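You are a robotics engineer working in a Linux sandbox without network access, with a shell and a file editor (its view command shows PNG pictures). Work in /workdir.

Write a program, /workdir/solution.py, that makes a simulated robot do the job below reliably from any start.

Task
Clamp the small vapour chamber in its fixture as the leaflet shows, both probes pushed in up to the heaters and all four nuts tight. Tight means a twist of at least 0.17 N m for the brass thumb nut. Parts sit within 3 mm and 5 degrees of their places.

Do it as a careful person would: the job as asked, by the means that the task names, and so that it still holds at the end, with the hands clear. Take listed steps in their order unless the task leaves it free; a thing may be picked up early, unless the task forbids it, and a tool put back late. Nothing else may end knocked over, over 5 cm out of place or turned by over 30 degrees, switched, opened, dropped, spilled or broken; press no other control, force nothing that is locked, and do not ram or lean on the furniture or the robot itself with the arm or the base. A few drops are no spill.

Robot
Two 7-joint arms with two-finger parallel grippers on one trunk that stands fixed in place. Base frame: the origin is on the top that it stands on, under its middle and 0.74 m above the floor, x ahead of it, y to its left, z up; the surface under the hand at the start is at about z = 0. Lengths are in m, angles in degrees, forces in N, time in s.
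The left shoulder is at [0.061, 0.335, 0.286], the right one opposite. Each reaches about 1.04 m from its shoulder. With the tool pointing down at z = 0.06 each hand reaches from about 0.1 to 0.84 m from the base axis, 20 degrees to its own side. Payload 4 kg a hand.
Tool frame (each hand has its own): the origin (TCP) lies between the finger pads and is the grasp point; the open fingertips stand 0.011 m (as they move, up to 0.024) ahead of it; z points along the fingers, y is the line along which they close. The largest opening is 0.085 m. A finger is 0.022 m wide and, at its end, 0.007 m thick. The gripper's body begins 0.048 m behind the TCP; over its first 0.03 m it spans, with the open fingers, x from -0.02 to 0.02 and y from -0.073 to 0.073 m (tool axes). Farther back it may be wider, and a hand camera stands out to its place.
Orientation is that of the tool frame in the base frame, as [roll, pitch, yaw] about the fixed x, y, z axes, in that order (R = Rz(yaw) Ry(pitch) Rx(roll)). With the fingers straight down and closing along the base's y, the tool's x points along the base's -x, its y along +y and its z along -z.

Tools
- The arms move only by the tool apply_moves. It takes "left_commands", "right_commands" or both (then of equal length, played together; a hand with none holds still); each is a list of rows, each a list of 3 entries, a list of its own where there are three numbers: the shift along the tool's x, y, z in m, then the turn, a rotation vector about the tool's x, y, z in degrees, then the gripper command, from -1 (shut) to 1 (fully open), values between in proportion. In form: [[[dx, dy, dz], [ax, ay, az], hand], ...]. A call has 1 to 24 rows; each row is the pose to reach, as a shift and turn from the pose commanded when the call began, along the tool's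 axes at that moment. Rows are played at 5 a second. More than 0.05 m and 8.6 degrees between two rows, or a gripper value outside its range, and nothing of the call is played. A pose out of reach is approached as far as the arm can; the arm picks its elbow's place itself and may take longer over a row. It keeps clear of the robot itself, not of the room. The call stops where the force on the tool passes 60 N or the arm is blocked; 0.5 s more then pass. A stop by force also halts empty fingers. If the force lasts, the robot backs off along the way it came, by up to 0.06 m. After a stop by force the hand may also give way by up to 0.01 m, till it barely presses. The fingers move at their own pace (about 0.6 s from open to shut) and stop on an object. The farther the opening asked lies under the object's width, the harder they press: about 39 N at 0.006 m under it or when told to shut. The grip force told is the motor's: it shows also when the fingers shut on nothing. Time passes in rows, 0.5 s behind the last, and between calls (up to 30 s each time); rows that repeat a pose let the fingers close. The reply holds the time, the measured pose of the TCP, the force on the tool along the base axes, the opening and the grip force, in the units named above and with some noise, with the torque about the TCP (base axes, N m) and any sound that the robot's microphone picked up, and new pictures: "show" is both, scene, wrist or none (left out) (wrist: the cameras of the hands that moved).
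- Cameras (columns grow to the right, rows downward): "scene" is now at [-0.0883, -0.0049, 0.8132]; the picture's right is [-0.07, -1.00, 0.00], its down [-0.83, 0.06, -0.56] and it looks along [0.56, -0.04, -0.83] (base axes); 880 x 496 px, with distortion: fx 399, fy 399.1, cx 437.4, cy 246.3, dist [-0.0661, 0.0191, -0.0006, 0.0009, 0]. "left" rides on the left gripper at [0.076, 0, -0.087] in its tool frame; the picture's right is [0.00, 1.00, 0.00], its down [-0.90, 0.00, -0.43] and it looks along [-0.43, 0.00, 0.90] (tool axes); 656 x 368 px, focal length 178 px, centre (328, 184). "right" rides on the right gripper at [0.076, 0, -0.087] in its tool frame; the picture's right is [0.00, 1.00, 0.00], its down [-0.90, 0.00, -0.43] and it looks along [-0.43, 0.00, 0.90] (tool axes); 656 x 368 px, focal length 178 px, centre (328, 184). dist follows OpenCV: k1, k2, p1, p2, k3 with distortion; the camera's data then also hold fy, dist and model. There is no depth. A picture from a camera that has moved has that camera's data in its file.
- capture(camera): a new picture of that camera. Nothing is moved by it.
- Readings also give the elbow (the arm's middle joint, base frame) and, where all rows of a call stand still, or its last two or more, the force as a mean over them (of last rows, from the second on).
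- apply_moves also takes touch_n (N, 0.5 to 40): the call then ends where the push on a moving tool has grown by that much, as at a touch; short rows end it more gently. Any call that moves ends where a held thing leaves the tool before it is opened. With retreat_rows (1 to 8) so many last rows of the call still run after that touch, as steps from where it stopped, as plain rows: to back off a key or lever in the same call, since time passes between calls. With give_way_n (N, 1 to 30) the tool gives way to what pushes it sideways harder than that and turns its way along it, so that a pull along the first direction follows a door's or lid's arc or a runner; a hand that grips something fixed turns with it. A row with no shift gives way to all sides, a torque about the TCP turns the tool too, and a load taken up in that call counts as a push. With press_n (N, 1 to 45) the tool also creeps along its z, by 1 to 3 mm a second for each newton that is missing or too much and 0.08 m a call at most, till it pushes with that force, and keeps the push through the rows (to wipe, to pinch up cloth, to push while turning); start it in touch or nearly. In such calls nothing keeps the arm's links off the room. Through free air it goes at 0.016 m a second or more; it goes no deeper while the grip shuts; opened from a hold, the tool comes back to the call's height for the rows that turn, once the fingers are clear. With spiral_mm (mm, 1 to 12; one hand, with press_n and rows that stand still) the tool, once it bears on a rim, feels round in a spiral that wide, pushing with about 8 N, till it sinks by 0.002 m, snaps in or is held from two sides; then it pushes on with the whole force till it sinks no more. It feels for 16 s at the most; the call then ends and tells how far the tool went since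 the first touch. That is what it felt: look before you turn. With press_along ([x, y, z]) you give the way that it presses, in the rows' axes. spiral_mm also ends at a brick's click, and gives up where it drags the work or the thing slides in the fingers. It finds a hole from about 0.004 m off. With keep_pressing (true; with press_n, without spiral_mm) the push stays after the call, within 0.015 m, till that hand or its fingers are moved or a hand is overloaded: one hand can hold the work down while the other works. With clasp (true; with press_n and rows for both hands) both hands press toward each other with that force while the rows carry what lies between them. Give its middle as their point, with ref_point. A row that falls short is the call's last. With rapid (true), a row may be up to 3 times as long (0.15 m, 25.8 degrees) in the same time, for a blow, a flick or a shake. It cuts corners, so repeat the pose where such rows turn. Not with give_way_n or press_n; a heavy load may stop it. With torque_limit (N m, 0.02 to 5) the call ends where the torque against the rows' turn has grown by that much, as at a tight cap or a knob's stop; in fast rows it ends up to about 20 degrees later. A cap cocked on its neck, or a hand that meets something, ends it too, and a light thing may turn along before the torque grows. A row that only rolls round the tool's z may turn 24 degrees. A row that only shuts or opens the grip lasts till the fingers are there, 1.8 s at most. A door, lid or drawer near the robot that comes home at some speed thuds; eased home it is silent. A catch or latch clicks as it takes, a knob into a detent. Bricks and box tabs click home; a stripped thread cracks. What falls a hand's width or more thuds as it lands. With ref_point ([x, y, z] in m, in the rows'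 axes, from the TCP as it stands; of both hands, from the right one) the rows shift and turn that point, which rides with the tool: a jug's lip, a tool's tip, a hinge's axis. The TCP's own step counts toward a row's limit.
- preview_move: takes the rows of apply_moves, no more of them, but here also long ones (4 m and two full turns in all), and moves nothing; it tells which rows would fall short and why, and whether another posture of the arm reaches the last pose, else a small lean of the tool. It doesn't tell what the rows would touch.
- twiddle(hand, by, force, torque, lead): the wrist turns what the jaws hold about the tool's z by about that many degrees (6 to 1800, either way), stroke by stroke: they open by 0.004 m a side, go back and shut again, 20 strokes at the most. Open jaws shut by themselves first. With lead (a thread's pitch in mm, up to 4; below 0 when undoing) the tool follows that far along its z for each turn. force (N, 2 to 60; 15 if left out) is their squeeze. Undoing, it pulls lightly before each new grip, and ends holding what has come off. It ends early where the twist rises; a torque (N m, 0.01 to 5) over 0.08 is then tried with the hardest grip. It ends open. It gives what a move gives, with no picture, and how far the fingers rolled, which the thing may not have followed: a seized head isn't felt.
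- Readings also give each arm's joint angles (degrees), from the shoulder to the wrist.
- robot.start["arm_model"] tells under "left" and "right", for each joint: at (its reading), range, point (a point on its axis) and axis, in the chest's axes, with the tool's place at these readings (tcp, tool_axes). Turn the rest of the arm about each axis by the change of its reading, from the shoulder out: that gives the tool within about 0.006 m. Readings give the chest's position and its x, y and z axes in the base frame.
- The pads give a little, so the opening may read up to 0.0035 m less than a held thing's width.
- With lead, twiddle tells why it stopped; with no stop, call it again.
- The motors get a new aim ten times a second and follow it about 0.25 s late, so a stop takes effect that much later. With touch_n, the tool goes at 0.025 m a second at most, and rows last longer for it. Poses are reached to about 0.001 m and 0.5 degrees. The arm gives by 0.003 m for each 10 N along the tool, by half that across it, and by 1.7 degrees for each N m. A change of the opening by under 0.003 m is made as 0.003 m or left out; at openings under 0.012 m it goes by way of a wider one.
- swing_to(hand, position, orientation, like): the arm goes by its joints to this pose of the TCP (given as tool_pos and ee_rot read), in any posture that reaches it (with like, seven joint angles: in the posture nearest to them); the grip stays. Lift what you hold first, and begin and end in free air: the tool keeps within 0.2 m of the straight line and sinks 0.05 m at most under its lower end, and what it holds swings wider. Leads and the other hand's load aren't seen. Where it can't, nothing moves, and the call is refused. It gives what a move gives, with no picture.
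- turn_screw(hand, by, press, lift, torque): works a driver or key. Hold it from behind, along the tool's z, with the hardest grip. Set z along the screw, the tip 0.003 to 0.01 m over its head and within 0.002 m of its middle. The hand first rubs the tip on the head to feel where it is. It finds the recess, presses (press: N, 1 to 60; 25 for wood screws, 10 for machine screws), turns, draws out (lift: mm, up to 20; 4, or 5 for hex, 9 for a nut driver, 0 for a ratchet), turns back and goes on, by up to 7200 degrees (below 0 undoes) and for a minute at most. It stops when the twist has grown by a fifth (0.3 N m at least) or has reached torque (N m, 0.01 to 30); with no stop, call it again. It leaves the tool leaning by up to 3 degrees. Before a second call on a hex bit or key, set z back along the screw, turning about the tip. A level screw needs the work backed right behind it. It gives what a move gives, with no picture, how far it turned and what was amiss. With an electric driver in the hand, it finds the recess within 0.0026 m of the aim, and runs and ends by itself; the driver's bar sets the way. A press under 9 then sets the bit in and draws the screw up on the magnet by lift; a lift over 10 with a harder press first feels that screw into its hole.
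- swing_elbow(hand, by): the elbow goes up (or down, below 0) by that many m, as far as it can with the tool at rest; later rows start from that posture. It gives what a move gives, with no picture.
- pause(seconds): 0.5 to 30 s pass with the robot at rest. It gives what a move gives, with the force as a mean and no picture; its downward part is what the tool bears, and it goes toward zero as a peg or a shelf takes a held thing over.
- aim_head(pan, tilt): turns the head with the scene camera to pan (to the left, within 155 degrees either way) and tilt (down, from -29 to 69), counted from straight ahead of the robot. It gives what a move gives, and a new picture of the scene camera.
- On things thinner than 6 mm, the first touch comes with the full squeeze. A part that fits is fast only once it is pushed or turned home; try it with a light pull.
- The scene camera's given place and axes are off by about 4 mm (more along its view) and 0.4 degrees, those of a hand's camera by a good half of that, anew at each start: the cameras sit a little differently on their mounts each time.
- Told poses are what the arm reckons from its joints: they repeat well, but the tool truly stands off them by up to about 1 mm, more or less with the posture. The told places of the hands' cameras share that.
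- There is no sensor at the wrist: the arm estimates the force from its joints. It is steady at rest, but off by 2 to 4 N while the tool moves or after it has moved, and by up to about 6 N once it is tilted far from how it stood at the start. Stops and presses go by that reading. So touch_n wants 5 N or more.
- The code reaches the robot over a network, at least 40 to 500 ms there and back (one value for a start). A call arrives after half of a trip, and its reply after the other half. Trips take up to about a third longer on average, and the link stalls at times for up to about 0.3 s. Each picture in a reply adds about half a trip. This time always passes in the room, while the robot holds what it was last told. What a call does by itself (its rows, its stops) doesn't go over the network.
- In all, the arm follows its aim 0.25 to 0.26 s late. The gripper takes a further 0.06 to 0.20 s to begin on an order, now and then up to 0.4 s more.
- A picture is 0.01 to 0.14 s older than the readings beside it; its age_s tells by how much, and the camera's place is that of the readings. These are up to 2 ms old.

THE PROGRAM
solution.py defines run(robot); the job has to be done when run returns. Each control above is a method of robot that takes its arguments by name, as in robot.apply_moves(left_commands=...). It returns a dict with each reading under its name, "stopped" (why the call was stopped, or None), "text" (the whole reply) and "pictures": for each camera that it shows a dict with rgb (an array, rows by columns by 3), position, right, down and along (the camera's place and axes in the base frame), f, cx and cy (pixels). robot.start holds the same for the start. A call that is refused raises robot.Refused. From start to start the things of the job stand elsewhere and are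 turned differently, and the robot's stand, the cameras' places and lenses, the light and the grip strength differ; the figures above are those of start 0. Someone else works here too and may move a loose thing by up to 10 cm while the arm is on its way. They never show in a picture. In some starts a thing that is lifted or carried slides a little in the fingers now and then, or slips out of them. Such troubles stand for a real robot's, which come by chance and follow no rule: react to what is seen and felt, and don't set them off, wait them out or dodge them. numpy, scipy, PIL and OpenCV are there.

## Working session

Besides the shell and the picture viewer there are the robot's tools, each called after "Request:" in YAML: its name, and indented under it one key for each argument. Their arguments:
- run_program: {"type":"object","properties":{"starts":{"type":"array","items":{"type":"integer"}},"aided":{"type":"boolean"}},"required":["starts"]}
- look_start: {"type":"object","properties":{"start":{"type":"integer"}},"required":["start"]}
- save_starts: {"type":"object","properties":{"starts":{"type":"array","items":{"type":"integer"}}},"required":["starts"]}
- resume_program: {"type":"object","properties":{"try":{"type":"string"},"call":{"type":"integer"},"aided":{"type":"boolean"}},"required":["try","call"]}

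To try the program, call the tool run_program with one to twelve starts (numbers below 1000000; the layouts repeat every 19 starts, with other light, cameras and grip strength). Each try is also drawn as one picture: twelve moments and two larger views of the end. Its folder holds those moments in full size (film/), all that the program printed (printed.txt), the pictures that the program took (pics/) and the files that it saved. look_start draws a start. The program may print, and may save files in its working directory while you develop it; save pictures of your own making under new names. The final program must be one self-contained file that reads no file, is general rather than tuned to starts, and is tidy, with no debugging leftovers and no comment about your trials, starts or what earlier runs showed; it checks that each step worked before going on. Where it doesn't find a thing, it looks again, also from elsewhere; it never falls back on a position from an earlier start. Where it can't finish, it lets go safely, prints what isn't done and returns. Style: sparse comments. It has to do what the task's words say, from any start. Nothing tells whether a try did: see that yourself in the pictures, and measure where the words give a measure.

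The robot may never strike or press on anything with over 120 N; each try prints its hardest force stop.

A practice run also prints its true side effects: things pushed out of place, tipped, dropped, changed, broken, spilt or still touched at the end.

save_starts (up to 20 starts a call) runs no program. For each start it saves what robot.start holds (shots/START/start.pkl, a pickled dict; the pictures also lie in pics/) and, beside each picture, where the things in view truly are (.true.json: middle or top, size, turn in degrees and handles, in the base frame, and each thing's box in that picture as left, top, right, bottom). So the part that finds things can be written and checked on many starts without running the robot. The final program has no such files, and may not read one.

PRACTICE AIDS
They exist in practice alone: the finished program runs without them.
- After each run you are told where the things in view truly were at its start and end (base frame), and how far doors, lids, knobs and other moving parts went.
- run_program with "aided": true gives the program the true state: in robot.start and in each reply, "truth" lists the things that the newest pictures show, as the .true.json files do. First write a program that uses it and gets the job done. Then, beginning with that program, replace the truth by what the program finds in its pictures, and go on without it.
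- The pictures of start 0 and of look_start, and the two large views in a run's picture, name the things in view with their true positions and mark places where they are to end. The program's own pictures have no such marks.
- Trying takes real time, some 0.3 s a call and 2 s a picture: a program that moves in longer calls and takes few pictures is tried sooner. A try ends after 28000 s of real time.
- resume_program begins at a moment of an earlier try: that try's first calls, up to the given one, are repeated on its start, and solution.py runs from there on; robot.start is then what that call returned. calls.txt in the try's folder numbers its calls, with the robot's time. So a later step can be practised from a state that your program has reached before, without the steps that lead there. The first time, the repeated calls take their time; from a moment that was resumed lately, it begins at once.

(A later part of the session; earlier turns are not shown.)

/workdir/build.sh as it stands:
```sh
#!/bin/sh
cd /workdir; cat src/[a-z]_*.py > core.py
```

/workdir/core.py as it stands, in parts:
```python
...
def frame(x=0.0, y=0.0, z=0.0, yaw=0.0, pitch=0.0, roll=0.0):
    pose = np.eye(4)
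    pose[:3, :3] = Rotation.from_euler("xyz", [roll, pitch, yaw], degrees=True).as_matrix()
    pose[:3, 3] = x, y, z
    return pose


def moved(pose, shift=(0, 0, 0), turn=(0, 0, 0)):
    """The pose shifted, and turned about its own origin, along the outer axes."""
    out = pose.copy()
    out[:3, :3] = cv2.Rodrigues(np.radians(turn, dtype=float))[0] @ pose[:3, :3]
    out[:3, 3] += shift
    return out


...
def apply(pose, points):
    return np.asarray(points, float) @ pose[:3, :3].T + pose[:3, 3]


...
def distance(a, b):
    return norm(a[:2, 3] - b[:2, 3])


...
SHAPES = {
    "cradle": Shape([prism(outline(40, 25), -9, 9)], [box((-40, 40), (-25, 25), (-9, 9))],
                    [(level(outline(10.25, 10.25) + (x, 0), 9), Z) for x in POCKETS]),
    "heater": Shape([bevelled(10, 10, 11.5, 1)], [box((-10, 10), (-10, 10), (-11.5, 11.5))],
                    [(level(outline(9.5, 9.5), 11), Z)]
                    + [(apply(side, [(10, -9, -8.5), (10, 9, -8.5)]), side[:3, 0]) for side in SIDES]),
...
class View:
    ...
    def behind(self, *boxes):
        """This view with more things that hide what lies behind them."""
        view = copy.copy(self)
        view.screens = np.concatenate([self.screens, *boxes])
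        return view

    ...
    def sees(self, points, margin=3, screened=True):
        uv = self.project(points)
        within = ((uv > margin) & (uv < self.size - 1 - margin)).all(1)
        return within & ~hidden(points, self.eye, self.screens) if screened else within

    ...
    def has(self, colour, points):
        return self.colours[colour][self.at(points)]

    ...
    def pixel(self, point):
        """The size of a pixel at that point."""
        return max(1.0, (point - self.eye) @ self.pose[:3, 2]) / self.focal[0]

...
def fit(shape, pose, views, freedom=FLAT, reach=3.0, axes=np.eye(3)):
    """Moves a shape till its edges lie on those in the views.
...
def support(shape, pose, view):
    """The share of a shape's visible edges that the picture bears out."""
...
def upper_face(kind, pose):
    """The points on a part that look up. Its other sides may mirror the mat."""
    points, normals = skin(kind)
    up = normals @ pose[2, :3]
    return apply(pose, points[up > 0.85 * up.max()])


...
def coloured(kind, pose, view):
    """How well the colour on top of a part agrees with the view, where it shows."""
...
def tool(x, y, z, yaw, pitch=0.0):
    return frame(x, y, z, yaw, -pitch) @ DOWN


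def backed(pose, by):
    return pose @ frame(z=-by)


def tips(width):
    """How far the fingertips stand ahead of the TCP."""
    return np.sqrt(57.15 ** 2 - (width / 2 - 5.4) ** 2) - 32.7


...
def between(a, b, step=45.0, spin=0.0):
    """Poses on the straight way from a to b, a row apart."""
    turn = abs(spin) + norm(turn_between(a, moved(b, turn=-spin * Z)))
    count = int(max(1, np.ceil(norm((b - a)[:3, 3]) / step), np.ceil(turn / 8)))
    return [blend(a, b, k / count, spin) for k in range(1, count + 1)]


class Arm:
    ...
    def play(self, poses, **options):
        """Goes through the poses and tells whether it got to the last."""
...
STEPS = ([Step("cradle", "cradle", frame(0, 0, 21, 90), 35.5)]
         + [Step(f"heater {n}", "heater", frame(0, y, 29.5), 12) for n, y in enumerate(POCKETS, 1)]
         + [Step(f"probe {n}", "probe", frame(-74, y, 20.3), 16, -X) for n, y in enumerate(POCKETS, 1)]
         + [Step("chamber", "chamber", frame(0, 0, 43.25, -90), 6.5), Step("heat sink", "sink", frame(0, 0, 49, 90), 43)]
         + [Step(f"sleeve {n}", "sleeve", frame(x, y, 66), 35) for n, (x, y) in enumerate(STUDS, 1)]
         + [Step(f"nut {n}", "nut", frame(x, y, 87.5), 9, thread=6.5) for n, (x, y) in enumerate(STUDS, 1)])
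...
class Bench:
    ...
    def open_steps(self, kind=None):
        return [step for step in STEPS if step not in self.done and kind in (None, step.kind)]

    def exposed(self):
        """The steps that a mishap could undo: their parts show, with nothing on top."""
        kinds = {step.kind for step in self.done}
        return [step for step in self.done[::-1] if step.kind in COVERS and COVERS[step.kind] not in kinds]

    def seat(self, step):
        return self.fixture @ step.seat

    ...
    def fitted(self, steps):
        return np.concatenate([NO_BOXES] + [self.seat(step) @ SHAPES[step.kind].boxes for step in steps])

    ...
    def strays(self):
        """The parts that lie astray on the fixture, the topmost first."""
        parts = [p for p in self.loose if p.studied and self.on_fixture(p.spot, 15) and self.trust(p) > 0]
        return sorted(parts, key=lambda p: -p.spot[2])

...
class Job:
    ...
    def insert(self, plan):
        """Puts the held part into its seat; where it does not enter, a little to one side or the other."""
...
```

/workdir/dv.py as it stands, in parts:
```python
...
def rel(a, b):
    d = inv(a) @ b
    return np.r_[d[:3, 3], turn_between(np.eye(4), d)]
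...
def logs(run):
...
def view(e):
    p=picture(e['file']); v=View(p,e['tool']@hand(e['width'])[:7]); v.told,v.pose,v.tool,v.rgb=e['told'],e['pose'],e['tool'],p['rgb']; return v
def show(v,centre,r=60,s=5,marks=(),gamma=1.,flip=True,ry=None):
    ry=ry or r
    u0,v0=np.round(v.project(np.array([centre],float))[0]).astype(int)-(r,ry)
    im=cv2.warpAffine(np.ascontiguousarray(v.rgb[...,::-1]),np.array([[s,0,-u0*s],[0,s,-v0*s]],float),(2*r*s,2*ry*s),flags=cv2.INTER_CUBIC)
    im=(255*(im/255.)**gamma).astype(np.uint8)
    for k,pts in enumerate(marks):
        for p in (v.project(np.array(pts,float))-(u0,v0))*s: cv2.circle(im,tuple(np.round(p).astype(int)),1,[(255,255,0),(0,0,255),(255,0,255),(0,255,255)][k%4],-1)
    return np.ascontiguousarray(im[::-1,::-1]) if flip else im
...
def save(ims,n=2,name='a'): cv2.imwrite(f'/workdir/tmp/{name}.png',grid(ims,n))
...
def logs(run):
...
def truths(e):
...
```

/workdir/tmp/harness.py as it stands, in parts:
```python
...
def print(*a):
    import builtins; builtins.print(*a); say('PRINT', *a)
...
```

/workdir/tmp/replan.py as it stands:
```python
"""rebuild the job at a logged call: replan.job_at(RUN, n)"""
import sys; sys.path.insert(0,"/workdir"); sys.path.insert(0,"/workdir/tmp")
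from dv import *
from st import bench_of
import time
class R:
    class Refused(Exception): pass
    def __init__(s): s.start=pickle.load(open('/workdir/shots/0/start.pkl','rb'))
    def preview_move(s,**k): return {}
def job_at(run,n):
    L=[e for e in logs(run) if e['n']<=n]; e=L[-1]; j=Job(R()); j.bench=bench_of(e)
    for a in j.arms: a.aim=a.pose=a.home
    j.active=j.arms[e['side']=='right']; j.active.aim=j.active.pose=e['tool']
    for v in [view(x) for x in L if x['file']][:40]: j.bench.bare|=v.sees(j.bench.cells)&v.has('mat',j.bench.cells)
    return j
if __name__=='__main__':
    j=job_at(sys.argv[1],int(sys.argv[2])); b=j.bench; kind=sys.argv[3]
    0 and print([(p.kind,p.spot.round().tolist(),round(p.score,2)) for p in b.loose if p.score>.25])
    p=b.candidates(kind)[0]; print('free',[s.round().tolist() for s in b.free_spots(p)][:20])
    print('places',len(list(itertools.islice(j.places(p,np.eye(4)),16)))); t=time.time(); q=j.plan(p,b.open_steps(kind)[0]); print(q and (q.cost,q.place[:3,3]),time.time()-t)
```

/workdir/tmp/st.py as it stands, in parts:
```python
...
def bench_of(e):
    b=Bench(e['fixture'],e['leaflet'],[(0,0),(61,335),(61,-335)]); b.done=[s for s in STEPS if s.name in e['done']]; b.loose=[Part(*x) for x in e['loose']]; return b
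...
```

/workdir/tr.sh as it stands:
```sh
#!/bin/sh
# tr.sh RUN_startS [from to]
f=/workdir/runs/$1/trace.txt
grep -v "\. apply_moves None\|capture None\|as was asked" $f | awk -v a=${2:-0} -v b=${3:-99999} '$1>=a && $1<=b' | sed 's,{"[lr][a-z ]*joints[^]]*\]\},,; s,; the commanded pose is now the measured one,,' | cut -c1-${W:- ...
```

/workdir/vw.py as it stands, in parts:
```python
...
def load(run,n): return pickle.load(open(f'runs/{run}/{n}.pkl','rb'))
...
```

```bash
cd /workdir && python - <<'E'
import sys; sys.path.insert(0,'/workdir/tmp'); from sub import sub
sub('P',"""        start = backed(tool(*top, yaw, pitch), tips(0))
""","""        start = tool(*top, yaw, pitch) @ frame(10 * np.sign(pitch), 0, -tips(0))
""")
sub('J',"""        arm.play(between(arm.aim, moved(arm.aim, (end - start)[:3, 3]), 3), press_n=5, give_way_n=10)
""","""        stroke = between(arm.aim, moved(arm.aim, (end - start)[:3, 3]), 3)
        arm.play(stroke, press_n=5, press_along=(-arm.aim[2, :3]).tolist(), give_way_n=10)
""")
E
sh build.sh; python - <<'E'
import sys; sys.path.insert(0,'/workdir')
from dv import *
for pitch in (38,-38,0):
    s=tool(0,0,20,30,pitch)@frame(10*np.sign(pitch),0,-tips(0)); print(pitch,apply(s,np.array([[11,0,tips(0)],[-11,0,tips(0)]])))
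E
W=175 ./tr.sh 031_start209 60 560 | grep -v "swing_to\|aim_head" | head -150
```

```text
38 [[-14.33  -8.27   7.07]
 [  0.68   0.39  20.62]]
-38 [[-0.68 -0.39 20.62]
 [14.33  8.27  7.07]]
0 [[-9.53 -5.5  20.  ]
 [ 9.53  5.5  20.  ]]
  60  115.0 study cradle [509.9  -1.4  71.1] F[-124.    1.   13.]t13 s0.81 TRUTH [-124.    2.   14.]t13 cpu4
  60  115.0 audit  -> None 
  60  115.0 plan <L c9.4 cradle[510.6  54.1  13.7] y-7 t13 s0.75 p1.2S w50 t13,0 via[598.8 103.2   9.6]y-180t0> 
  69  134.6 take w49.9 held [-0.3  0.   0.2  0.   0.   0. ] j[ 10.  49. -22.  95.   8.  34. -25.] 
  73  144.2 feel [ 0.4  0.6 -4.2 -0.1 -0.4 -0. ] F[0.8, 0.0, 0.9] 
  85  158.5 study cradle [598.8 103.2   9.6] F[-172.   91.    9.]t0 s0.97 TRUTH [-173.   91.    8.]t0 
  85  158.5 set_down . cpu6
  85  158.5 plan <L c4.3 cradle[599.  101.2   9.6] y-180 t0 s0.96 p1.2S w50 t0,0 cradle> 
  94  176.2 take w49.9 held [0.5 0.  0.5 0.  0.  0. ] j[ 16.  55. -13.  74.  13.  52. -32.] 
  99  187.4 insert cradle [-0.7  0.8  0.3  0.1 -0.  -0. ] 
 108  201.3 feel [ 0.3  0.4 -4.3 -0.1  0.  -0.1] F[-0.9, 2.6, 1.8] 
 109  203.3 press cradle True ('l', np.float64(-0.7), [-0.9, 2.6, 1.8]) is_home_stats
 109  203.3 plan <R c5.3 heater[ 691.4 -185.9   11.5] y-7 t0 s0.81 p1.3 w20 t0,0 heater 1> 
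 123  226.5 take w20.1 held [0.  0.  0.5 0.  0.  0. ] j[ 11.  61.  -4.  56.   4.  63. -22.] 
 129  238.2 insert heater 1 [-0.6 -0.3  0.3  0.2  0.1  0.1] 
 133  243.4 sits heater 1 False 
 142  252.7 study heater [529.7 -70.4  29.9] F[-1. 19. 29.]t0 s0.21 TRUTH [-0. 20. 30.]t0 cpu9
 146  270.8 glance [931.4 -43.1  11.5] 200 -> None 
 146  270.8 follow heater[931.4 -43.1  11.5] y75 t0 s0.44 p3.3 -> None 
 146  270.8 plan <L c19.1 heater[924.2 -48.6  11.5] y68 t0 s0.79 p1.8 w20 t45,45 via[690.3 102.   11.9]y-180t0> 
 160  296.7 take w20.1 held [-0.1  0.   0.4  0.   0.   0. ] j[ 26.  83.   0.  24.  12.  29. -16.] 
 164  305.9 feel [ 5.1  0.2 -3.7 -0.2  0.2  0. ] F[-0.2, -1.4, 0.3] 
 167  310.9 set_down . 
 167  310.9 plan <L c5.4 heater[690.3 102.   11.9] y-180 t0 s0.60 p1.0 w20 t0,0 heater 1> 
 176  322.9 take w20.1 held [-0.1  0.   0.6  0.   0.   0. ] j[ 18.  64.  -5.  49.   5.  67. -21.] 
 186  339.5 feel [  1.2   1.3 -10.7  -0.1  -0.    0. ] F[-0.3, 0.8, -0.3] 
 194  350.2 feel [  0.1   0.6 -10.9  -0.1  -0.    0. ] F[-1.2, 1.0, 0.2] 
 200  358.8 feel [ -0.1  -0.6 -10.8   0.2   0.2   0. ] F[0.2, 0.7, -0.6] 
 202  360.6 check_hold w20.1 [-1.1  0.   0.6  0.   0.   0. ] 
 208  369.9 feel [ 0.3 -0.2 -9.3 -0.2 -0.3 -0.3] F[-0.8, -1.1, 2.0] 
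 210  371.8 check_hold w20.1 [-1.1  0.   0.6  0.   0.   0. ] 
 216  380.8 feel [  0.4   0.5 -10.    0.2   0.3   0.2] F[-0.9, -0.7, 1.0] 
 217  382.7 TROUBLE in insert the heater 1 does not go in
 217  382.7 PRINT Trying again: the heater 1 does not go in.
 232  405.0 study heater [449.   72.4  12.1] F[-145.  -63.   12.]t0 s0.85 TRUTH [ 1. 21. 29.]t0 [-146.  -63.   11.]t0 cpu3
 232  405.0 set_down . cpu6
 232  405.0 put_aside . cpu8
 232  405.0 audit  -> None 
 232  405.0 plan <R c6.3 heater[444.9  72.9  12.1] y-180 t0 s0.87 p1.0S w20 t0,0 heater 1> 
 244  433.5 take w20.1 held [-0.2  0.  -0.1  0.   0.   0. ] j[ 35.  52. -20.  81.  20.  51.  30.] 
 253  449.3 feel [ 1.1 -0.9 -9.   0.1  0.3 -0. ] F[-1.1, -0.8, 1.8] 
 253  449.3 insert heater 1 [-1.2 -1.   6.  -0.1  0.3  0. ] 
 257  454.1 sits heater 1 False 
 266  463.2 study heater [529.7 -70.4  29.9] F[ 6. 21. 42.]t0 s0.24 TRUTH [-0. 21. 30.]t0 [-1. 20. 53.]t0 cpu11
 275  496.9 glance [840.4 128.5   0.4] -> None 
 280  507.5 glance [ 839.4 -171.5    0.4] -> None 
 283  513.4 glance [180.4 130.8   0.4] -> None 
 292  533.4 glance [ 179.4 -169.2    0.4] -> None 
 296  539.8 glance [510.4 129.7   0.4] -> None 
 301  550.5 glance [ 509.4 -170.3    0.4] -> None 
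 311  562.0 study heater [509.8 -47.3   0.4] F[ 1. 20. 48.]t14 s0.26 TRUTH [-0. 21. 30.]t0 [-1. 20. 53.]t0 cpu9
 311  562.0 plan <R c8.7 heater[529.6 -71.1  48.6] y-4 t14 s0.26 p1.0S w20 t14,0 via[450.2  72.9  11.9]y0t0> 
 317  583.2 agrees True heater[529.6 -71.1  48.6] y-4 t14 s0.26 p1.0S 
 324  595.7 take w20.1 held [0.2 0.  0.3 0.  0.  0. ] j[ 29.  48. -15.  85.  31.  55. 118.] 
 327  603.7 feel [ -0.3  -0.1 -15.9   0.   -0.   -0. ] F[0.1, -0.7, 1.3] 
 339  620.7 study heater [450.2  72.9  11.9] F[-143.  -51.   12.]t0 s0.74 TRUTH [-0. 21. 30.]t0 [-144.  -50.   12.]t0 
 339  620.7 set_down . cpu5
 339  620.7 audit  -> None 
 339  620.7 plan <R c5.3 heater[458.2  72.7  11.9] y-90 t0 s0.76 p0.8S w20 t0,0 heater 1> 
 348  640.1 take w20.1 held [-0.2  0.   0.5  0.   0.   0. ] j[44. 51. -1. 79.  1. 50. 45.] 
 349  642.3   . apply_moves stopped in row 3 (right hand): the held thing left the tool {} [0.4588, 0.0709, 0.0505] [0.0, 0.0, -0.1] [0.05, -0.16, 0.01] 0.0
 349  642.3 PRINT Trying again: the part has slipped out of the fingers.
 361  656.9 study heater [458.8  73.6  22.2] F[-140.  -53.   12.]t0 s0.81 TRUTH [-0. 21. 30.]t0 [-141.  -52.   12.]t0 
 361  656.9 plan <R c5.3 heater[458.   70.7  11.9] y-96 t0 s0.83 p1.0S w20 t0,0 heater 1> 
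 370  675.6 take w20.1 held [0.3 0.  0.3 0.  0.  0. ] j[45. 50.  0. 80. -0. 50. 38.] 
 379  690.9 feel [ 1.  -1.  -9.2 -0.1  0.2 -0. ] F[-1.1, -0.3, 1.7] 
 388  703.4 feel [-0.  -0.5 -9.5 -0.  -0.1 -0. ] F[-0.3, -0.3, 1.3] 
 396  714.4 feel [ 0.4  0.2 -9.3  0.   0.3 -0. ] F[-0.3, -0.2, 2.0] 
 405  727.0 feel [ 0.5 -0.1 -9.3  0.   0.2 -0. ] F[0.0, 0.2, 2.1] 
 410  734.0 feel [-0.2  0.1 -9.5  0.  -0.3  0.1] F[-0.5, -0.1, 1.1] 
 411  735.9 TROUBLE in insert the heater 1 does not go in
 411  735.9 PRINT Trying again: the heater 1 does not go in.
 430  762.0 study heater [450.2  72.9  11.9] F[-141.  -62.   12.]t0 s0.73 TRUTH [-0. 21. 30.]t0 [-141.  -62.   12.]t0 
 430  762.0 set_down . cpu5
 430  762.0 put_aside . cpu7
 430  762.0 audit  -> None 
 430  762.0 plan <R c8.5 heater[447.6  70.7  11.9] y0 t0 s0.81 p0.9S w20 t0,0 heater 1> 
 442  785.3 take w20.1 held [-0.6  0.  -0.6  0.   0.   0. ] j[45. 50. -2. 81.  2. 49. 44.] 
 452  802.8 feel [-1.4  0.6 -8.3  0.1  0.   0.2] F[-0.5, 0.7, 1.2] 
 452  802.8 insert heater 1 [ 1.4  0.6  5.3 -0.1  0.  -0.2] 
 456  807.6 sits heater 1 False 
 465  816.8 study heater [529.7 -70.4  29.9] F[ 2. 21. 42.]t0 s0.14 TRUTH [-0. 21. 30.]t0 [-1. 22. 53.]t0 cpu10
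 477  856.0 glance [840.4 128.5   0.4] -> None 
 484  869.2 glance [ 839.4 -171.5    0.4] -> None 
 487  875.1 glance [180.4 130.8   0.4] -> None 
 495  892.4 glance [ 179.4 -169.2    0.4] -> None 
 499  898.8 glance [510.4 129.7   0.4] -> None 
 504  909.3 glance [ 509.4 -170.3    0.4] -> None 
 513  919.3 study heater [509.8 -47.3   0.4] F[-3. 20. 47.]t32 s0.25 TRUTH [-0. 21. 30.]t0 [-1. 22. 53.]t0 cpu7
 524  948.1 study heater [840.4 128.5   0.4] NONE TRUTH  
 533  961.9 study heater [ 839.4 -171.5    0.4] F[166. 286.   6.]t0 s0.00 TRUTH  cpu6
 542  982.3 study heater [180.4 130.8   0.4] NONE TRUTH  
 557 1011.5 study heater [ 179.4 -169.2    0.4] F[ 173. -293.   13.]t166 s0.13 TRUTH  cpu7
```

```bash
cd /workdir && python - <<'E'
import sys; sys.path.insert(0,'/workdir/tmp'); from sub import sub
sub('P',"frame(10 * np.sign(pitch), 0, -tips(0))","frame(-10 * np.sign(pitch), 0, -tips(0))")
E
sh build.sh; cat src/b_vision.py
```

```text
# ---------------------------------------------------------------- pictures

NO_BOXES = np.zeros((0, 4, 4))
OPPONENT = np.array([[0.25, 0.35, 0.2], [1.1, -1.1, 0.0], [0.35, 0.35, -0.7]], np.float32)
FLAT = (20, 20, 0, 0, 0, 20)


def sample(image, uv, how=cv2.INTER_LINEAR):
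    """The image at points given as (rows, columns, 2)."""
    return cv2.remap(image, np.ascontiguousarray(uv, np.float32), None, how, borderMode=cv2.BORDER_REPLICATE)


class View:
    """A picture, balanced on the green mat and sorted by colour, with the pose of its camera."""

    def __init__(self, picture, screens=NO_BOXES):
        self.focal = np.array([picture["f"], picture.get("fy", picture["f"])])
        self.centre = np.array([picture["cx"], picture["cy"]]) - 0.5
        self.pose = frame(*np.multiply(picture["position"], 1000))
        self.pose[:3, :3] = Rotation.from_matrix(np.c_[picture["right"], picture["down"], picture["along"]]).as_matrix()
        self.screens = screens
        rgb = np.asarray(picture["rgb"], np.float32)
        if picture.get("dist") is not None:
            lens = np.array([[self.focal[0], 0, self.centre[0]], [0, self.focal[1], self.centre[1]], [0, 0, 1]])
            rgb = cv2.undistort(rgb, lens, np.asarray(picture["dist"], float))
        self.size = np.array(rgb.shape[1::-1])
        self.sort_colours(cv2.GaussianBlur(rgb, (0, 0), 0.6))

    def sort_colours(self, rgb):
        red, blue = (np.log((rgb[..., k] + 6) / (rgb[..., 1] + 6)) for k in (0, 2))
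        green = (red < -0.12) & (red + blue < -0.25) & (blue < 0.15) & (blue > -0.6) & (rgb[..., 1] > 35)
        if green.mean() > 0.02:
            cast = np.exp([-0.31 - np.median(red[green]), 0, -0.16 - np.median(blue[green])])
            gains = cast * 120 / np.median(rgb[..., 1][green])
        else:
            gains = np.ones(3)
        glare = rgb[..., 1] > 235
        rgb = rgb * gains.astype(np.float32)
        self.image = rgb @ OPPONENT.T
        hue, depth, value = cv2.split(cv2.cvtColor(cv2.GaussianBlur(rgb, (0, 0), 0.6), cv2.COLOR_RGB2HSV))
        hue = wrap(hue - 90) + 90
        warm = (depth > 0.17) & (depth * value > 14)
        mat = (hue > 95) & (hue < 190) & (depth > 0.085) & (depth * value > 7) & (value > 22) & ~glare
        self.depth, self.value = depth, value
        self.colours = {
            "mat": mat,
            "red": warm & (hue < 19),
            "copper": warm & (hue > 14) & (hue < 37),
            "yellow": warm & (hue > 35) & (hue < 68),
            "pale": (depth < 0.17) & (value > 60) & ~mat | glare,
            "glare": glare,
            "gleam": glare | (value > 190) & (hue < 68) & (depth > 0.08),
            "black": (value < 45) & ~mat & ~warm | (value < 150) & (depth < 0.3) & (hue > 200),
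        }

    @property
    def eye(self):
        return self.pose[:3, 3]

    def behind(self, *boxes):
        """This view with more things that hide what lies behind them."""
        view = copy.copy(self)
        view.screens = np.concatenate([self.screens, *boxes])
        return view

    def project(self, points):
        local = (points - self.eye) @ self.pose[:3, :3]
        return local[..., :2] / np.maximum(local[..., 2:], 1) * self.focal + self.centre

    def ground(self, uv, z):
        """Where the rays of these pixels meet the level z."""
        uv = np.atleast_2d(uv)
        rays = np.c_[(uv - self.centre) / self.focal, np.ones(len(uv))] @ self.pose[:3, :3].T
        return self.eye + rays * (z - self.eye[2]) / np.minimum(rays[:, 2:], -1e-3)

    def sees(self, points, margin=3, screened=True):
        uv = self.project(points)
        within = ((uv > margin) & (uv < self.size - 1 - margin)).all(1)
        return within & ~hidden(points, self.eye, self.screens) if screened else within

    def at(self, points):
        """The rows and columns at which points show."""
        uv = np.clip(np.round(self.project(points)), 0, self.size - 1).astype(int)
        return uv[..., 1], uv[..., 0]

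    def has(self, colour, points):
        return self.colours[colour][self.at(points)]

    def cover(self, boxes, labels=1):
        """A map of what the boxes take up in the picture, with the label of the topmost."""
        picture = np.zeros(self.size[::-1], np.uint8)
        for points, label in sorted(zip(corners(boxes), np.broadcast_to(labels, len(boxes))), key=lambda b: b[0][:, 2].max()):
            if ((points - self.eye) @ self.pose[:3, 2]).min() > 10:
                cv2.fillConvexPoly(picture, cv2.convexHull(np.round(self.project(points)).astype(np.int32)), int(label))
        return picture

    def pixel(self, point):
        """The size of a pixel at that point."""
        return max(1.0, (point - self.eye) @ self.pose[:3, 2]) / self.focal[0]

    def edges(self, shape, pose):
        """The visible edge points of a shape, with their pixels, normals and lengths in the picture."""
        points, steps = shape.edges(apply(inv(pose), self.eye))
        points, steps = apply(pose, points), steps @ pose[:3, :3].T
        seen = self.sees(points)
        points, steps = points[seen], steps[seen]
        uv = self.project(points)
        along = self.project(points + steps) - uv
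        length = norm(along, axis=1) + 1e-9
        return points, uv, along[:, ::-1] * (1, -1) / length[:, None], length

    def contrast(self, uv, normals, half=0.75, how=cv2.INTER_LINEAR):
        return norm(sample(self.image, uv + half * normals, how) - sample(self.image, uv - half * normals, how), axis=-1)

    def nearest_edges(self, uv, normals, reach):
        """How far along each normal the likeliest edge lies, and how much it counts."""
        offsets = np.arange(-reach - 1, reach + 1.01, 0.25)
        strength = self.contrast(uv[:, None] + normals[:, None] * offsets[:, None], normals[:, None], 0.5, cv2.INTER_CUBIC)
        before, middle, after = strength[:, :-2], strength[:, 1:-1], strength[:, 2:]
        merit = middle * np.exp(-0.5 * (offsets[1:-1] / (0.7 * reach)) ** 2) * (middle >= before) * (middle >= after)
        rows, best = np.arange(len(uv)), merit.argmax(1)
        a, b, c = before[rows, best], middle[rows, best], after[rows, best]
        shift = offsets[1:-1][best] + 0.125 * (a - c) / np.minimum(a - 2 * b + c, -1e-6)
        return shift, np.clip((b - 4) / 12, 0, 1) * (merit[rows, best] > 0)


def edge_equations(shape, pose, view, reach):
    """Linear equations for the shift and turn of a shape, with their errors and weights."""
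    points, uv, normals, length = view.edges(shape, pose)
    if len(points) < 4:
        return np.zeros((0, 6)), np.zeros(0), np.zeros(0)
    error, weight = view.nearest_edges(uv, normals, reach)
    slope = np.stack([((view.project(points + 0.1 * a) - uv) * normals).sum(1) * 10 for a in (X, Y, Z)], 1)
    return np.c_[slope, np.radians(np.cross(points - pose[:3, 3], slope))], error, weight * np.minimum(length, 1.5)


def fit(shape, pose, views, freedom=FLAT, reach=3.0, axes=np.eye(3)):
    """Moves a shape till its edges lie on those in the views.

    freedom tells how far off its shift and turn along the axes may be.
    """
    basis = np.kron(np.eye(2), axes) * freedom
    total = np.zeros(6)
    for width in (reach, max(1.5, 0.6 * reach), max(1.2, 0.35 * reach), 1.2, 1.0):
        rows, error, weight = (np.concatenate(a) for a in zip(*(edge_equations(shape, pose, v, width) for v in views)))
        rows = rows @ basis
        step = np.zeros(6)
        for _ in range(4):
            trust = 1.5 * weight / (1 + ((error - rows @ step) / (0.35 * width)) ** 2)
            step = np.linalg.solve(rows.T * trust @ rows + np.eye(6), rows.T * trust @ error - total)
        total += step
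        pose = moved(pose, *np.split(basis @ step, 2))
    return pose


def support(shape, pose, view):
    """The share of a shape's visible edges that the picture bears out."""
    points, uv, normals, length = view.edges(shape, pose)
    if length.sum() < 10:
        return 0.0
    error, weight = view.nearest_edges(uv, normals, 1.5)
    return float(np.average(weight * np.exp(-0.5 * (error / 0.6) ** 2), weights=length))


def best_match(shape, poses, shifts, view, half=1.0):
    """Of the poses, each tried at all the shifts, the one that lies best on the picture's edges."""
    best = (0.0, poses[0])
    for pose in poses:
        points, _, normals, length = view.edges(shape, pose)
        if len(points) < 4:
            continue
        some = slice(None, None, 1 + len(points) // 120)
        strength = view.contrast(view.project(points[some] + shifts[:, None]), normals[some], half)
        scores = strength / (strength + 40) @ length[some] / length[some].sum()
        if scores.max() > best[0]:
            best = (scores.max(), moved(pose, shifts[scores.argmax()]))
    return best[1]


def lattice(reach, step, first=X, second=Y):
    ticks = np.arange(-round(reach / step), round(reach / step) + 1) * step
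    return np.array([a * first + b * second for a in ticks for b in ticks])


# ---------------------------------------------------------------- finding things

COLOUR = {"cradle": "red", "heater": "copper", "chamber": "copper", "probe": "yellow", "nut": "yellow",
          "sleeve": "pale", "sink": "black"}
SHINY = ("heater", "chamber", "nut")
AREAS = {"cradle": (1500, 8000), "heater": (120, 1500), "chamber": (1200, 7000), "probe": (200, 1600),
         "nut": (130, 1600), "sleeve": (60, 1100), "sink": (4000, 26000)}
CLOSE = 1.3


class Part:
    """A part as last seen: how sure that was, the size of a pixel on it, and whether it was studied from all sides."""

    def __init__(self, kind, pose, score=1.0, pixel=1.0, studied=False):
        self.kind, self.pose, self.score, self.pixel, self.studied = kind, pose, score, pixel, studied
        self.shape = SHAPES[kind]

    @property
    def merit(self):
        return self.score - 0.15 * self.pixel + 0.3 * self.studied

    @property
    def sure(self):
        return self.studied or self.score > 0.55

    @property
    def on_mat(self):
        return resting(self.kind, self.pose) and self.spot[2] - rest_height(self.kind, self.pose) < 3.5

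    @property
    def upright(self):
        return righted(self.kind, self.pose)[2, 2] > 0.999

    @property
    def boxes(self):
        return self.pose @ self.shape.boxes

    @property
    def spot(self):
        return self.pose[:3, 3]

    def gone(self, view):
        """Whether a view shows bare mat in its place."""
        points = np.r_[upper_face(self.kind, self.pose), self.spot + level(circle(3 * view.pixel(self.spot), 8), 0)]
        seen = view.sees(points)
        return view.pixel(self.spot) < 2.6 and seen.mean() > 0.7 and view.has("mat", points[seen]).mean() > 0.85

    def overlaps(self, other):
        doubt = 4 * max(self.pixel, other.pixel)
        if self.kind == other.kind:
            return distance(self.pose, other.pose) < self.shape.half[:2].min() + doubt
        if self.studied or other.studied:
            return gap(self.boxes[:1], other.boxes[:1]) < -3
        return any((np.abs(apply(inv(a.pose), b.spot))[:2] < a.shape.half[:2] + doubt).all()
                   for a, b in ((self, other), (other, self)))


@functools.cache
def skin(kind):
    """Points on the faces of a part's body, and their normals."""
    if SYMMETRY[kind]:
        faces = [(lattice(0.7, 0.35, *np.delete(np.eye(3), k, 0)) + s * np.eye(3)[k], s * np.eye(3)[k]) for k in range(3) for s in (1, -1)]
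    else:
        faces = [(level(circle(0.76, 16), s), s * Z) for s in (1, -1)]
        faces += [(0.95 * out + np.outer(np.linspace(-0.75, 0.75, 5), Z), out) for out in level(circle(1), 0)]
    return (np.concatenate([apply(SHAPES[kind].boxes[0], points) for points, _ in faces]),
            np.concatenate([np.tile(normal, (len(points), 1)) for points, normal in faces]))


def upper_face(kind, pose):
    """The points on a part that look up. Its other sides may mirror the mat."""
    points, normals = skin(kind)
    up = normals @ pose[2, :3]
    return apply(pose, points[up > 0.85 * up.max()])


def surroundings(kind, pose, view):
    """Pixels just outside the outline of a part."""
    points = np.concatenate([SHAPES[kind].body, *corners(SHAPES[kind].screens)])
    hull = cv2.convexHull(view.project(apply(pose, points)).astype(np.float32))[:, 0]
    rim = np.concatenate([np.linspace(a, b, 2 + int(norm(b - a) / 2))[1:] for a, b in zip(hull, np.roll(hull, 1, 0))])
    outward = rim - rim.mean(0)
    uv = np.clip(np.round(rim + 3.5 * outward / (norm(outward, axis=1, keepdims=True) + 1e-9)), 0, view.size - 1).astype(int)
    return uv[:, 1], uv[:, 0]


def coloured(kind, pose, view):
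    """How well the colour on top of a part agrees with the view, where it shows."""
    points = upper_face(kind, pose)
    seen, own = view.sees(points), view.has(COLOUR[kind], points) | (kind in SHINY) & view.has("gleam", points)
    if kind == "heater" and pose[2, 2] < -0.7:
        own = view.has("pale", points)
    return min(1.0, (own & seen).sum() / (0.75 * max(seen.sum(), 0.5 * len(seen))))


def base_mark(pose, view):
    """Whether a white strip shows along the top of a heater just where it lies on its side and has its base."""
    up = np.abs(pose[2, :3]).argmax()
    strips = {}
    for out, sense in itertools.product(np.delete(np.arange(3), up), (1, -1)):
        a, b, c = np.eye(3)[[up, out, 3 - up - out]]
        line = 1.5 * Z + 9.7 * np.sign(pose[2, up]) * a + np.outer(np.arange(-7, 8, 2), c)
        white = np.max([view.has("pale", apply(pose, line + sense * far * b)) for far in (11.2, 12)], 0)
        strips[out, sense] = white.mean()
    base = strips.pop((2, -1), 1)
    return (0.4 + 0.6 * base) * (1 - 0.5 * max(strips.values()) ** 2)


def hollow(middle, radius, view):
    """How much darker a spot on a level face is than a ring around it, from 0 to 1."""
    light = sample(view.value, view.project(middle + level(np.r_[[(0, 0)], circle(radius, 8)], 0))[None])[0]
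    return np.clip((1 - light[0] / (np.median(light[1:]) + 1)) / 0.25, 0, 1)


def marks(kind, pose, view):
    """Tells like parts and stances apart by their bores, pockets, base, label and tube."""
    if kind == "chamber":
        label = min(1.0, 2 * view.has("pale", apply(pose, lattice(1, 0.5, 9 * X, 2.5 * Y) + (0, -16, 2))).mean())
        tube = apply(pose, [(x, 12, 0) for x in range(44, 54, 2)])
        return 0.4 + 0.4 * (label if pose[2, 2] > 0 else 0.3) + 0.2 * (1 - view.has("mat", tube).mean())
    mark = base_mark(pose, view) if kind == "heater" and pose[2, 2] > -0.7 else 1.0
    if kind == "sink" or tilt_of(pose) > 30:
        return mark
    top = SHAPES[kind].half[2] * Z
    if kind == "cradle":
        hole = np.mean([hollow(apply(pose, x * X) + top, 17, view) for x in POCKETS])
        return 0.7 + 0.3 * hole if pose[2, 2] > 0 else 1 - 0.5 * hole
    hole = hollow(pose[:3, 3] + top, 5.5, view)
    return mark * (1 - 0.5 * hole if SYMMETRY[kind] else 0.6 + 0.4 * hole)


def shown(kind, pose, view):
    return view.sees(apply(pose, SHAPES[kind].body), 0).mean()


def likeness(kind, pose, view):
    """How well edges and colours in the view agree with such a part in that pose, from 0 to 1."""
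    return np.sqrt(support(SHAPES[kind], pose, view) * shown(kind, pose, view)) * coloured(kind, pose, view) * marks(kind, pose, view)


def stances(kind, yaws):
    """The ways in which a part may be found, in groups of like poses."""
    turns = np.arange(0, 180, 12.0)
    if not SYMMETRY[kind]:
        return [[frame()], [frame(yaw=a, roll=90) for a in turns]]
    if kind == "heater":
        return [[frame(yaw=a / 2) for a in turns]]
    return [[frame(yaw=a + end) for a in yaws] for end in ((0, 180) if SYMMETRY[kind] == 360 else (0,))]


def steady(kind, pose):
    """The freedom of a part that keeps its height and its tilt."""
    return 20, 20, 0, 0, 0, 20 * (SYMMETRY[kind] > 0 or tilt_of(pose) > 30)


def reading(kind, pose, view):
    """A part in that pose, rated by the view. One that stands square and apart on the mat is the likelier."""
    around, pixel = surroundings(kind, pose, view), view.pixel(pose[:3, 3])
    apart = (1 - 0.8 * view.colours[COLOUR[kind]][around].mean()) * min(1.0, 0.5 + view.colours["mat"][around].mean())
    odd = tilt_of(pose) > 1 or pose[2, 3] > SHAPES[kind].half[2] + 4
    return Part(kind, pose, likeness(kind, pose, view) * apart * (1 if not odd else 0.85 if pixel < CLOSE else 0.5), pixel)


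def seen_again(part, view):
    """A known part as a closer view shows it. One that was studied keeps the way it lies."""
    freedom = steady(part.kind, part.pose) if part.on_mat else (1, 1, 0, 0, 0, 1)
    again = reading(part.kind, fit(part.shape, part.pose, [view], freedom), view)
    again.studied = part.studied and again.score > 0.4 * part.score
    return again


def recognise(kind, spot, yaw, view):
    """The best reading of a patch at that spot as a part of this kind."""
    shape, pixel = SHAPES[kind], view.pixel(spot)
    size = shape.half.max()
    shifts = lattice(max(4.0, 2 * pixel, 0.2 * size), max(0.9 * pixel, 0.035 * size))
    parts = []
    for group in stances(kind, yaw + np.arange(-12, 13, 4.0)):
        poses = [moved(p, (spot[0], spot[1], rest_height(kind, p))) for p in group]
        parts.append(reading(kind, fit(shape, best_match(shape, poses, shifts, view), [view], steady(kind, poses[0]), 2), view))
    best = max(parts, key=lambda p: p.score)
    if kind == "chamber" and 0.1 < best.score < 0.85 and pixel < 2:
        best = max(parts + list(propped(best, view)), key=lambda p: p.score)
    return best


def propped(part, view):
    """Readings of a flat part that lies partly or wholly on something."""
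    for roll, pitch in ((0, 0), (20, 0), (-20, 0), (0, 11), (0, -11), (15, 8), (15, -8), (-15, 8), (-15, -8)):
        pose = part.pose @ frame(pitch=pitch, roll=roll)
        height = rest_height(part.kind, pose) if roll or pitch else REST_TOP
        pose[:3, 3] = view.ground(view.project(part.spot), height)[0]
        pose = best_match(part.shape, [pose @ frame(yaw=a) for a in (-8, -4, 0, 4, 8)], lattice(4, part.pixel), view)
        pose = fit(part.shape, pose, [view], (5, 5, 5, 8, 8, 5), 3)
        lowest = pose[2, 3] - rest_height(part.kind, pose)
        if abs(lowest) < 3.5 and tilt_of(pose) > 4 or abs(lowest - REST_TOP) < 5 and tilt_of(pose) < 5:
            for end in (0, 180):
                yield reading(part.kind, fit(part.shape, pose @ frame(yaw=end), [view], (2, 2, 3, 3, 3, 2), 1.5), view)


def patches(view, colour, known):
    """The outlines of the patches of a colour outside the known things, and of the holes in them."""
    mask = view.colours[colour].astype(np.uint8)
    if colour in ("pale", "black"):
        mask = cv2.morphologyEx(mask, cv2.MORPH_OPEN, np.ones((2, 2) if colour == "pale" else (3, 3), np.uint8))
    if colour != "pale":
        mask = cv2.morphologyEx(mask, cv2.MORPH_CLOSE, np.ones((3, 3), np.uint8))
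    outlines = cv2.findContours(mask * ~known, cv2.RETR_LIST, cv2.CHAIN_APPROX_NONE)[0]
    holes = cv2.findContours(view.colours[colour].astype(np.uint8), cv2.RETR_LIST, cv2.CHAIN_APPROX_NONE)[0]
    return [[c[:, 0].astype(float) for c in found if len(c) >= 4 and sense * cv2.contourArea(c, True) > 0]
            for found, sense in ((outlines, -1), (holes, 1))]


def proposals(view, kind, known):
    """Spots, each with a yaw, where a part of this kind may be."""
    half, apart, found = SHAPES[kind].half[2], max(4.0, 0.2 * SHAPES[kind].half.max()), []
    for colour in [COLOUR[kind]] + ["glare"] * (kind in SHINY):
        outlines, holes = patches(view, colour, known)
        tries = [(c, share * half, AREAS[kind]) for c in outlines for share in (1.1, 2)]
        tries += [(c, 2 * half, (6, 90)) for c in holes if not SYMMETRY[kind]]
        for contour, height, (least, most) in tries:
            rim = view.ground(contour, height)[:, :2].astype(np.float32)
            middle, sides, angle = cv2.minAreaRect(rim)
            spot = np.r_[middle, half]
            if least < cv2.contourArea(cv2.convexHull(rim)) < most and all(norm(spot - s) > apart for s, _ in found):
                found.append((spot, angle + 90 * (sides[0] < sides[1])))
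    return found


def sifted(parts):
    """The parts that have no better rival in their place."""
    kept = []
    for part in sorted(parts, key=lambda p: -p.score - 0.3 * p.studied):
        if part.score > 0.12 and not any(part.overlaps(other) for other in kept):
            kept.append(part)
    return kept


def find_fixture(view):
    """The fixture's two poses, since its front is hard to tell, and how sure they are: a grey oblong on green."""
    step = 4
    xs, ys = np.arange(-100, 1100, step), np.arange(-750, 750, step)
    points = np.stack([*np.meshgrid(xs, ys, indexing="ij"), np.full((len(xs), len(ys)), PLATE_TOP)], -1)
    seen = view.sees(points.reshape(-1, 3)).reshape(points.shape[:2])
    grey, mat = ((view.has(c, points) & seen).astype(np.float32) for c in ("pale", "mat"))
    cells = np.stack(np.meshgrid(*[np.arange(-38, 39) * step] * 2, indexing="ij"), -1)
    best = (0.0, frame())
    for yaw in range(0, 180, 4):
        outside = (np.abs(cells @ frame(yaw=yaw)[:2, :2]) - (75, 90)).max(2)
        face, border = ((outside < -2) & (outside > -22)).astype(np.float32), ((outside > 5) & (outside < 20)).astype(np.float32)
        scores = cv2.filter2D(grey, -1, face / face.sum()) * cv2.filter2D(mat, -1, border / border.sum())
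        i, j = np.unravel_index(scores.argmax(), scores.shape)
        if scores[i, j] > best[0]:
            best = (scores[i, j], frame(xs[i], ys[j], 0, yaw))
    return [fit(PLATE, best[1] @ frame(yaw=end) @ frame(23), [view], reach=4) for end in (0, 180)], float(best[0])


def find_leaflet(view, fixture):
    """The pose of the leaflet behind the fixture, and how sure it is: a pale sheet on green."""
    up, across = (SHEET[3] - SHEET[0]) / norm(SHEET[3] - SHEET[0]), np.linspace(-190, 190, 12)

    def border(margin):
        foot = [SHEET[0] * Z + y * Y - margin * up for y in across]
        return np.array(foot + [SHEET[0] * Z + s * (210 + margin) * Y + t * up for s in (1, -1) for t in range(20, 200, 25)])

    inner, outer = np.r_[border(-4), border(-12)], np.r_[border(6), border(16)]
    shifts = (lattice(150, 6) + 190 * X) @ fixture[:3, :3].T
    best = (0.0, fixture @ frame(120))
    for yaw in range(-24, 25, 2):
        pose = fixture @ frame(yaw=yaw)
        scores = (view.has("pale", apply(pose, inner) + shifts[:, None]).mean(1)
                  * view.has("mat", apply(pose, outer) + shifts[:, None]).mean(1))
        if scores.max() > best[0]:
            best = (scores.max(), moved(pose, shifts[scores.argmax()]))
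    return fit(LEAFLET, best[1], [view], reach=2), float(best[0])
```

```bash
cd /workdir && python - <<'E'
import sys; sys.path.insert(0,'/workdir'); sys.path.insert(0,'/workdir/tmp')
from replan import *
L=logs('031_start209'); ims=[]
for e in L:
    if 130<e['n']<=142:
        v=view(e); b=bench_of(e); step=STEPS[1]; seat=b.seat(step); sh=SHAPES['heater']
        vb=v.behind(b.fitted(b.done))
        pose=fit(sh,seat,[v],(1.5,1.5,0,0,0,1.5),2)
        print(e['n'],e['tag'],rel(seat,pose),support(sh,pose,v),coloured('heater',pose,v),v.has('red',upper_face('heater',pose)).mean(),v.has('copper',upper_face('heater',pose)).mean())
        ims.append(show(v,seat[:3,3],50,5))
save(ims,2)
E
```

```text
133 do/build/work/run [-0.14  0.58  0.    0.    0.    0.01] 0.29859365247055003 1.0 0.0 1.0
136 look_at/views_of/locate/do [ 0.3  -0.09  0.    0.    0.    0.06] 0.34437810472871944 1.0 0.0 1.0
139 look_at/views_of/locate/do [-1.37 -0.39  0.    0.    0.   -0.16] 0.3642367820200947 1.0 0.0 1.0
142 look_at/views_of/locate/do [0.15 0.79 0.   0.   0.   0.53] 0.3965039361398302 1.0 0.0 1.0
```

View /workdir/tmp/a.png

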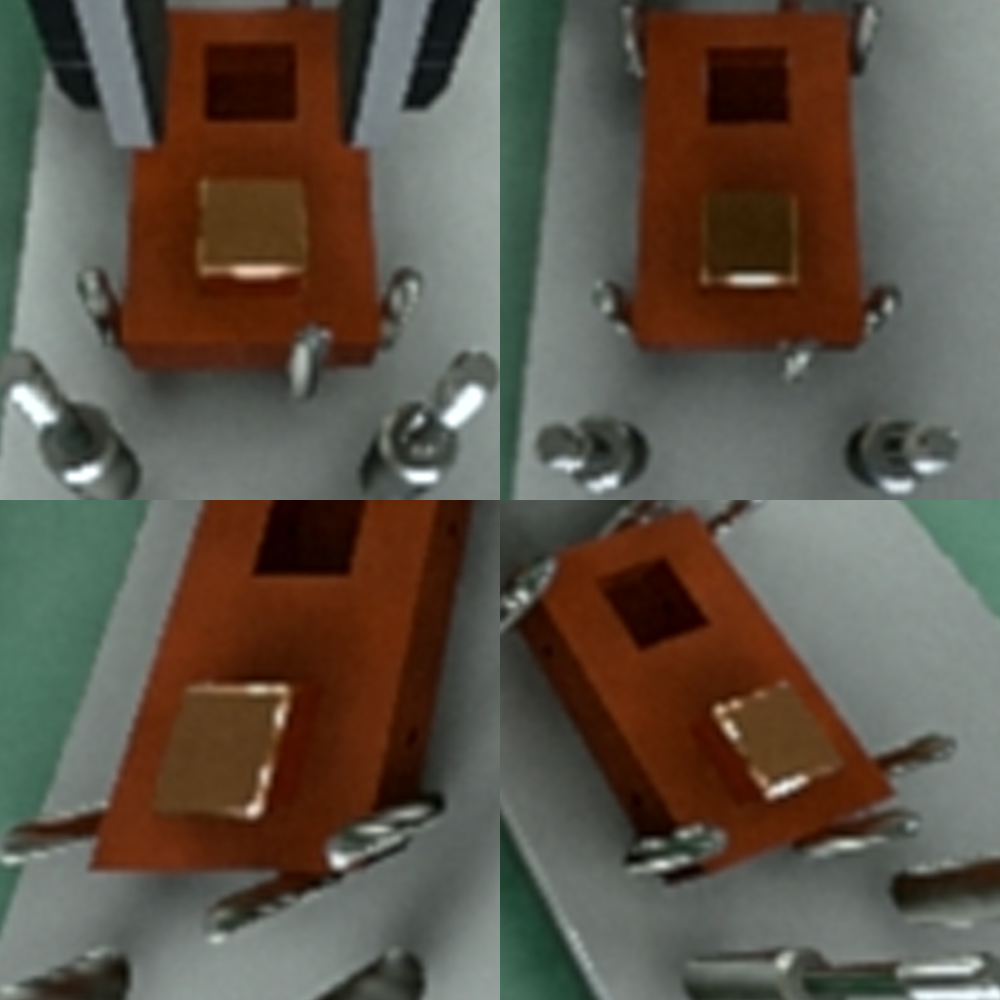

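```bash
cd /workdir && cat > tmp/sitstat.py <<'E'
import sys; sys.path.insert(0,'/workdir'); sys.path.insert(0,'/workdir/tmp')
from replan import *
rows=[]
for run in sys.argv[2:]:
    run=os.path.basename(run)
    if not os.path.exists(f'/workdir/runs/{run}/log.pkl'): continue
    for e in logs(run):
        if not e['file'] or not e['truth']: continue
        b=bench_of(e); T=truths(e)
        if e['tag'].startswith('do/') and e['plan'] and e['plan']['step']: steps=[s for s in STEPS if s.name==e['plan']['step']]; tag='do'
        elif 'audit' in e['tag'] and 'locate' not in e['tag']: steps=b.exposed()+b.open_steps()[:1]; tag='audit'
        elif 'locate' in e['tag'] and b.open_steps(): steps=b.open_steps(b.open_steps()[0].kind); tag='locate'
        else: continue
        v0=None
        for step in steps:
            seat=b.seat(step); sh=SHAPES[step.kind]
            v0=v0 or view(e)
            v=v0.behind(b.fitted(s for s in b.done if STEPS.index(s)>STEPS.index(step)),*(p.boxes for p in b.strays()))
            if v.sees(upper_face(step.kind,seat)).mean()<=.6 or v.pixel(seat[:3,3])>1.6: continue
            pose=fit(sh,seat,[v],(1.5,1.5,0,0,0,1.5),2)
            d=min([distance(P,seat) if 0 else norm((P-seat)[:3,3]) for n,P,t in T if n==step.kind],default=99)
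            rows.append((run,e['n'],tag,step.kind,step.name,d,support(sh,pose,v),coloured(step.kind,pose,v),v.has('red',upper_face(step.kind,pose)).mean(),norm((pose-seat)[:3,3])))
pickle.dump(rows,open(sys.argv[1],'wb'))
E
export OMP_NUM_THREADS=1; (python tmp/sitstat.py tmp/ss1.pkl runs/031_* runs/029_* runs/023_* &  python tmp/sitstat.py tmp/ss2.pkl runs/019_* runs/021_* ; wait); python - <<'E'
import pickle,numpy as np
np.set_printoptions(precision=2,suppress=True,linewidth=200)
R=pickle.load(open('/workdir/tmp/ss1.pkl','rb'))+pickle.load(open('/workdir/tmp/ss2.pkl','rb'))
for k in ('cradle','heater','probe','chamber','sink','sleeve','nut'):
  for tag in ('do','other'):
    for name,f in (('in',lambda d:d<3.2),('near',lambda d:3.2<=d<12),('out',lambda d:d>=12)):
        A=np.array([r[6:] for r in R if r[3]==k and (r[2]=='do')==(tag=='do') and f(r[5])])
        if len(A): print(k,tag,name,len(A),'edges',np.percentile(A[:,0],[0,5,50,95,100]),'col',np.percentile(A[:,1],[0,5,50,95,100]),'red',np.percentile(A[:,2],[0,50,100]),'off',np.percentile(A[:,3],[50,100]))
E
```

```text
cradle do in 34 edges [0.67 0.75 0.87 0.92 0.93] col [1. 1. 1. 1. 1.] red [0.88 1.   1.  ] off [0.38 1.04]
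cradle other in 9 edges [0.72 0.74 0.84 0.89 0.89] col [0.75 0.85 1.   1.   1.  ] red [0.56 1.   1.  ] off [1.18 2.12]
cradle other out 25 edges [0.07 0.07 0.14 0.24 0.28] col [0. 0. 0. 0. 0.] red [0. 0. 0.] off [1.18 3.47]
heater do in 75 edges [0.21 0.28 0.57 0.64 0.65] col [1. 1. 1. 1. 1.] red [0.  0.  0.4] off [0.59 1.54]
heater other in 172 edges [0.18 0.27 0.52 0.67 0.72] col [0. 1. 1. 1. 1.] red [0. 0. 1.] off [0.91 2.75]
heater other out 168 edges [0.03 0.11 0.32 0.7  0.77] col [0.   0.   0.65 1.   1.  ] red [0.16 1.   1.  ] off [2.11 6.08]
probe do in 59 edges [0.51 0.56 0.64 0.79 0.81] col [1. 1. 1. 1. 1.] red [0. 0. 0.] off [0.44 1.26]
probe do out 5 edges [0.63 0.64 0.67 0.77 0.79] col [1. 1. 1. 1. 1.] red [0. 0. 0.] off [0.64 0.81]
probe other in 287 edges [0.57 0.64 0.81 0.94 0.97] col [1. 1. 1. 1. 1.] red [0. 0. 0.] off [0.87 3.49]
probe other near 30 edges [0.25 0.37 0.74 0.95 0.96] col [1. 1. 1. 1. 1.] red [0. 0. 0.] off [1.75 3.88]
probe other out 909 edges [0.   0.   0.08 0.3  0.9 ] col [0.   0.   0.   0.55 1.  ] red [0. 0. 0.] off [0.64 4.43]
chamber do in 32 edges [0.49 0.5  0.56 0.61 0.62] col [1. 1. 1. 1. 1.] red [0.   0.   0.08] off [0.83 2.11]
chamber other near 3 edges [0.36 0.37 0.47 0.64 0.66] col [1. 1. 1. 1. 1.] red [0. 0. 0.] off [1.24 3.04]
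chamber other out 67 edges [0.1  0.14 0.25 0.42 0.49] col [0.48 0.59 1.   1.   1.  ] red [0.   0.36 0.68] off [1.42 3.29]
sink do in 30 edges [0.54 0.59 0.69 0.87 0.88] col [1. 1. 1. 1. 1.] red [0. 0. 0.] off [0.6  1.66]
sink other in 18 edges [0.36 0.4  0.56 0.77 0.81] col [1. 1. 1. 1. 1.] red [0. 0. 0.] off [1.49 2.73]
sink other out 16 edges [0.05 0.06 0.12 0.3  0.32] col [0. 0. 0. 0. 0.] red [0.   0.   0.12] off [0.9 3.2]
sleeve do in 119 edges [0.51 0.61 0.76 0.86 0.88] col [1. 1. 1. 1. 1.] red [0. 0. 0.] off [0.57 1.18]
sleeve other in 85 edges [0.5  0.6  0.77 0.85 0.89] col [1. 1. 1. 1. 1.] red [0. 0. 0.] off [0.65 2.4 ]
sleeve other out 564 edges [0.06 0.13 0.18 0.28 0.41] col [0.   0.   0.42 1.   1.  ] red [0.   0.   0.12] off [0.91 3.43]
nut do in 396 edges [0.5  0.62 0.73 0.85 0.88] col [1. 1. 1. 1. 1.] red [0. 0. 0.] off [0.51 1.38]
nut other in 15 edges [0.62 0.62 0.76 0.81 0.85] col [1. 1. 1. 1. 1.] red [0. 0. 0.] off [1.12 2.38]
nut other out 134 edges [0.03 0.07 0.15 0.27 0.4 ] col [0.   0.   0.   0.63 1.  ] red [0. 0. 0.] off [1.02 3.94]
```

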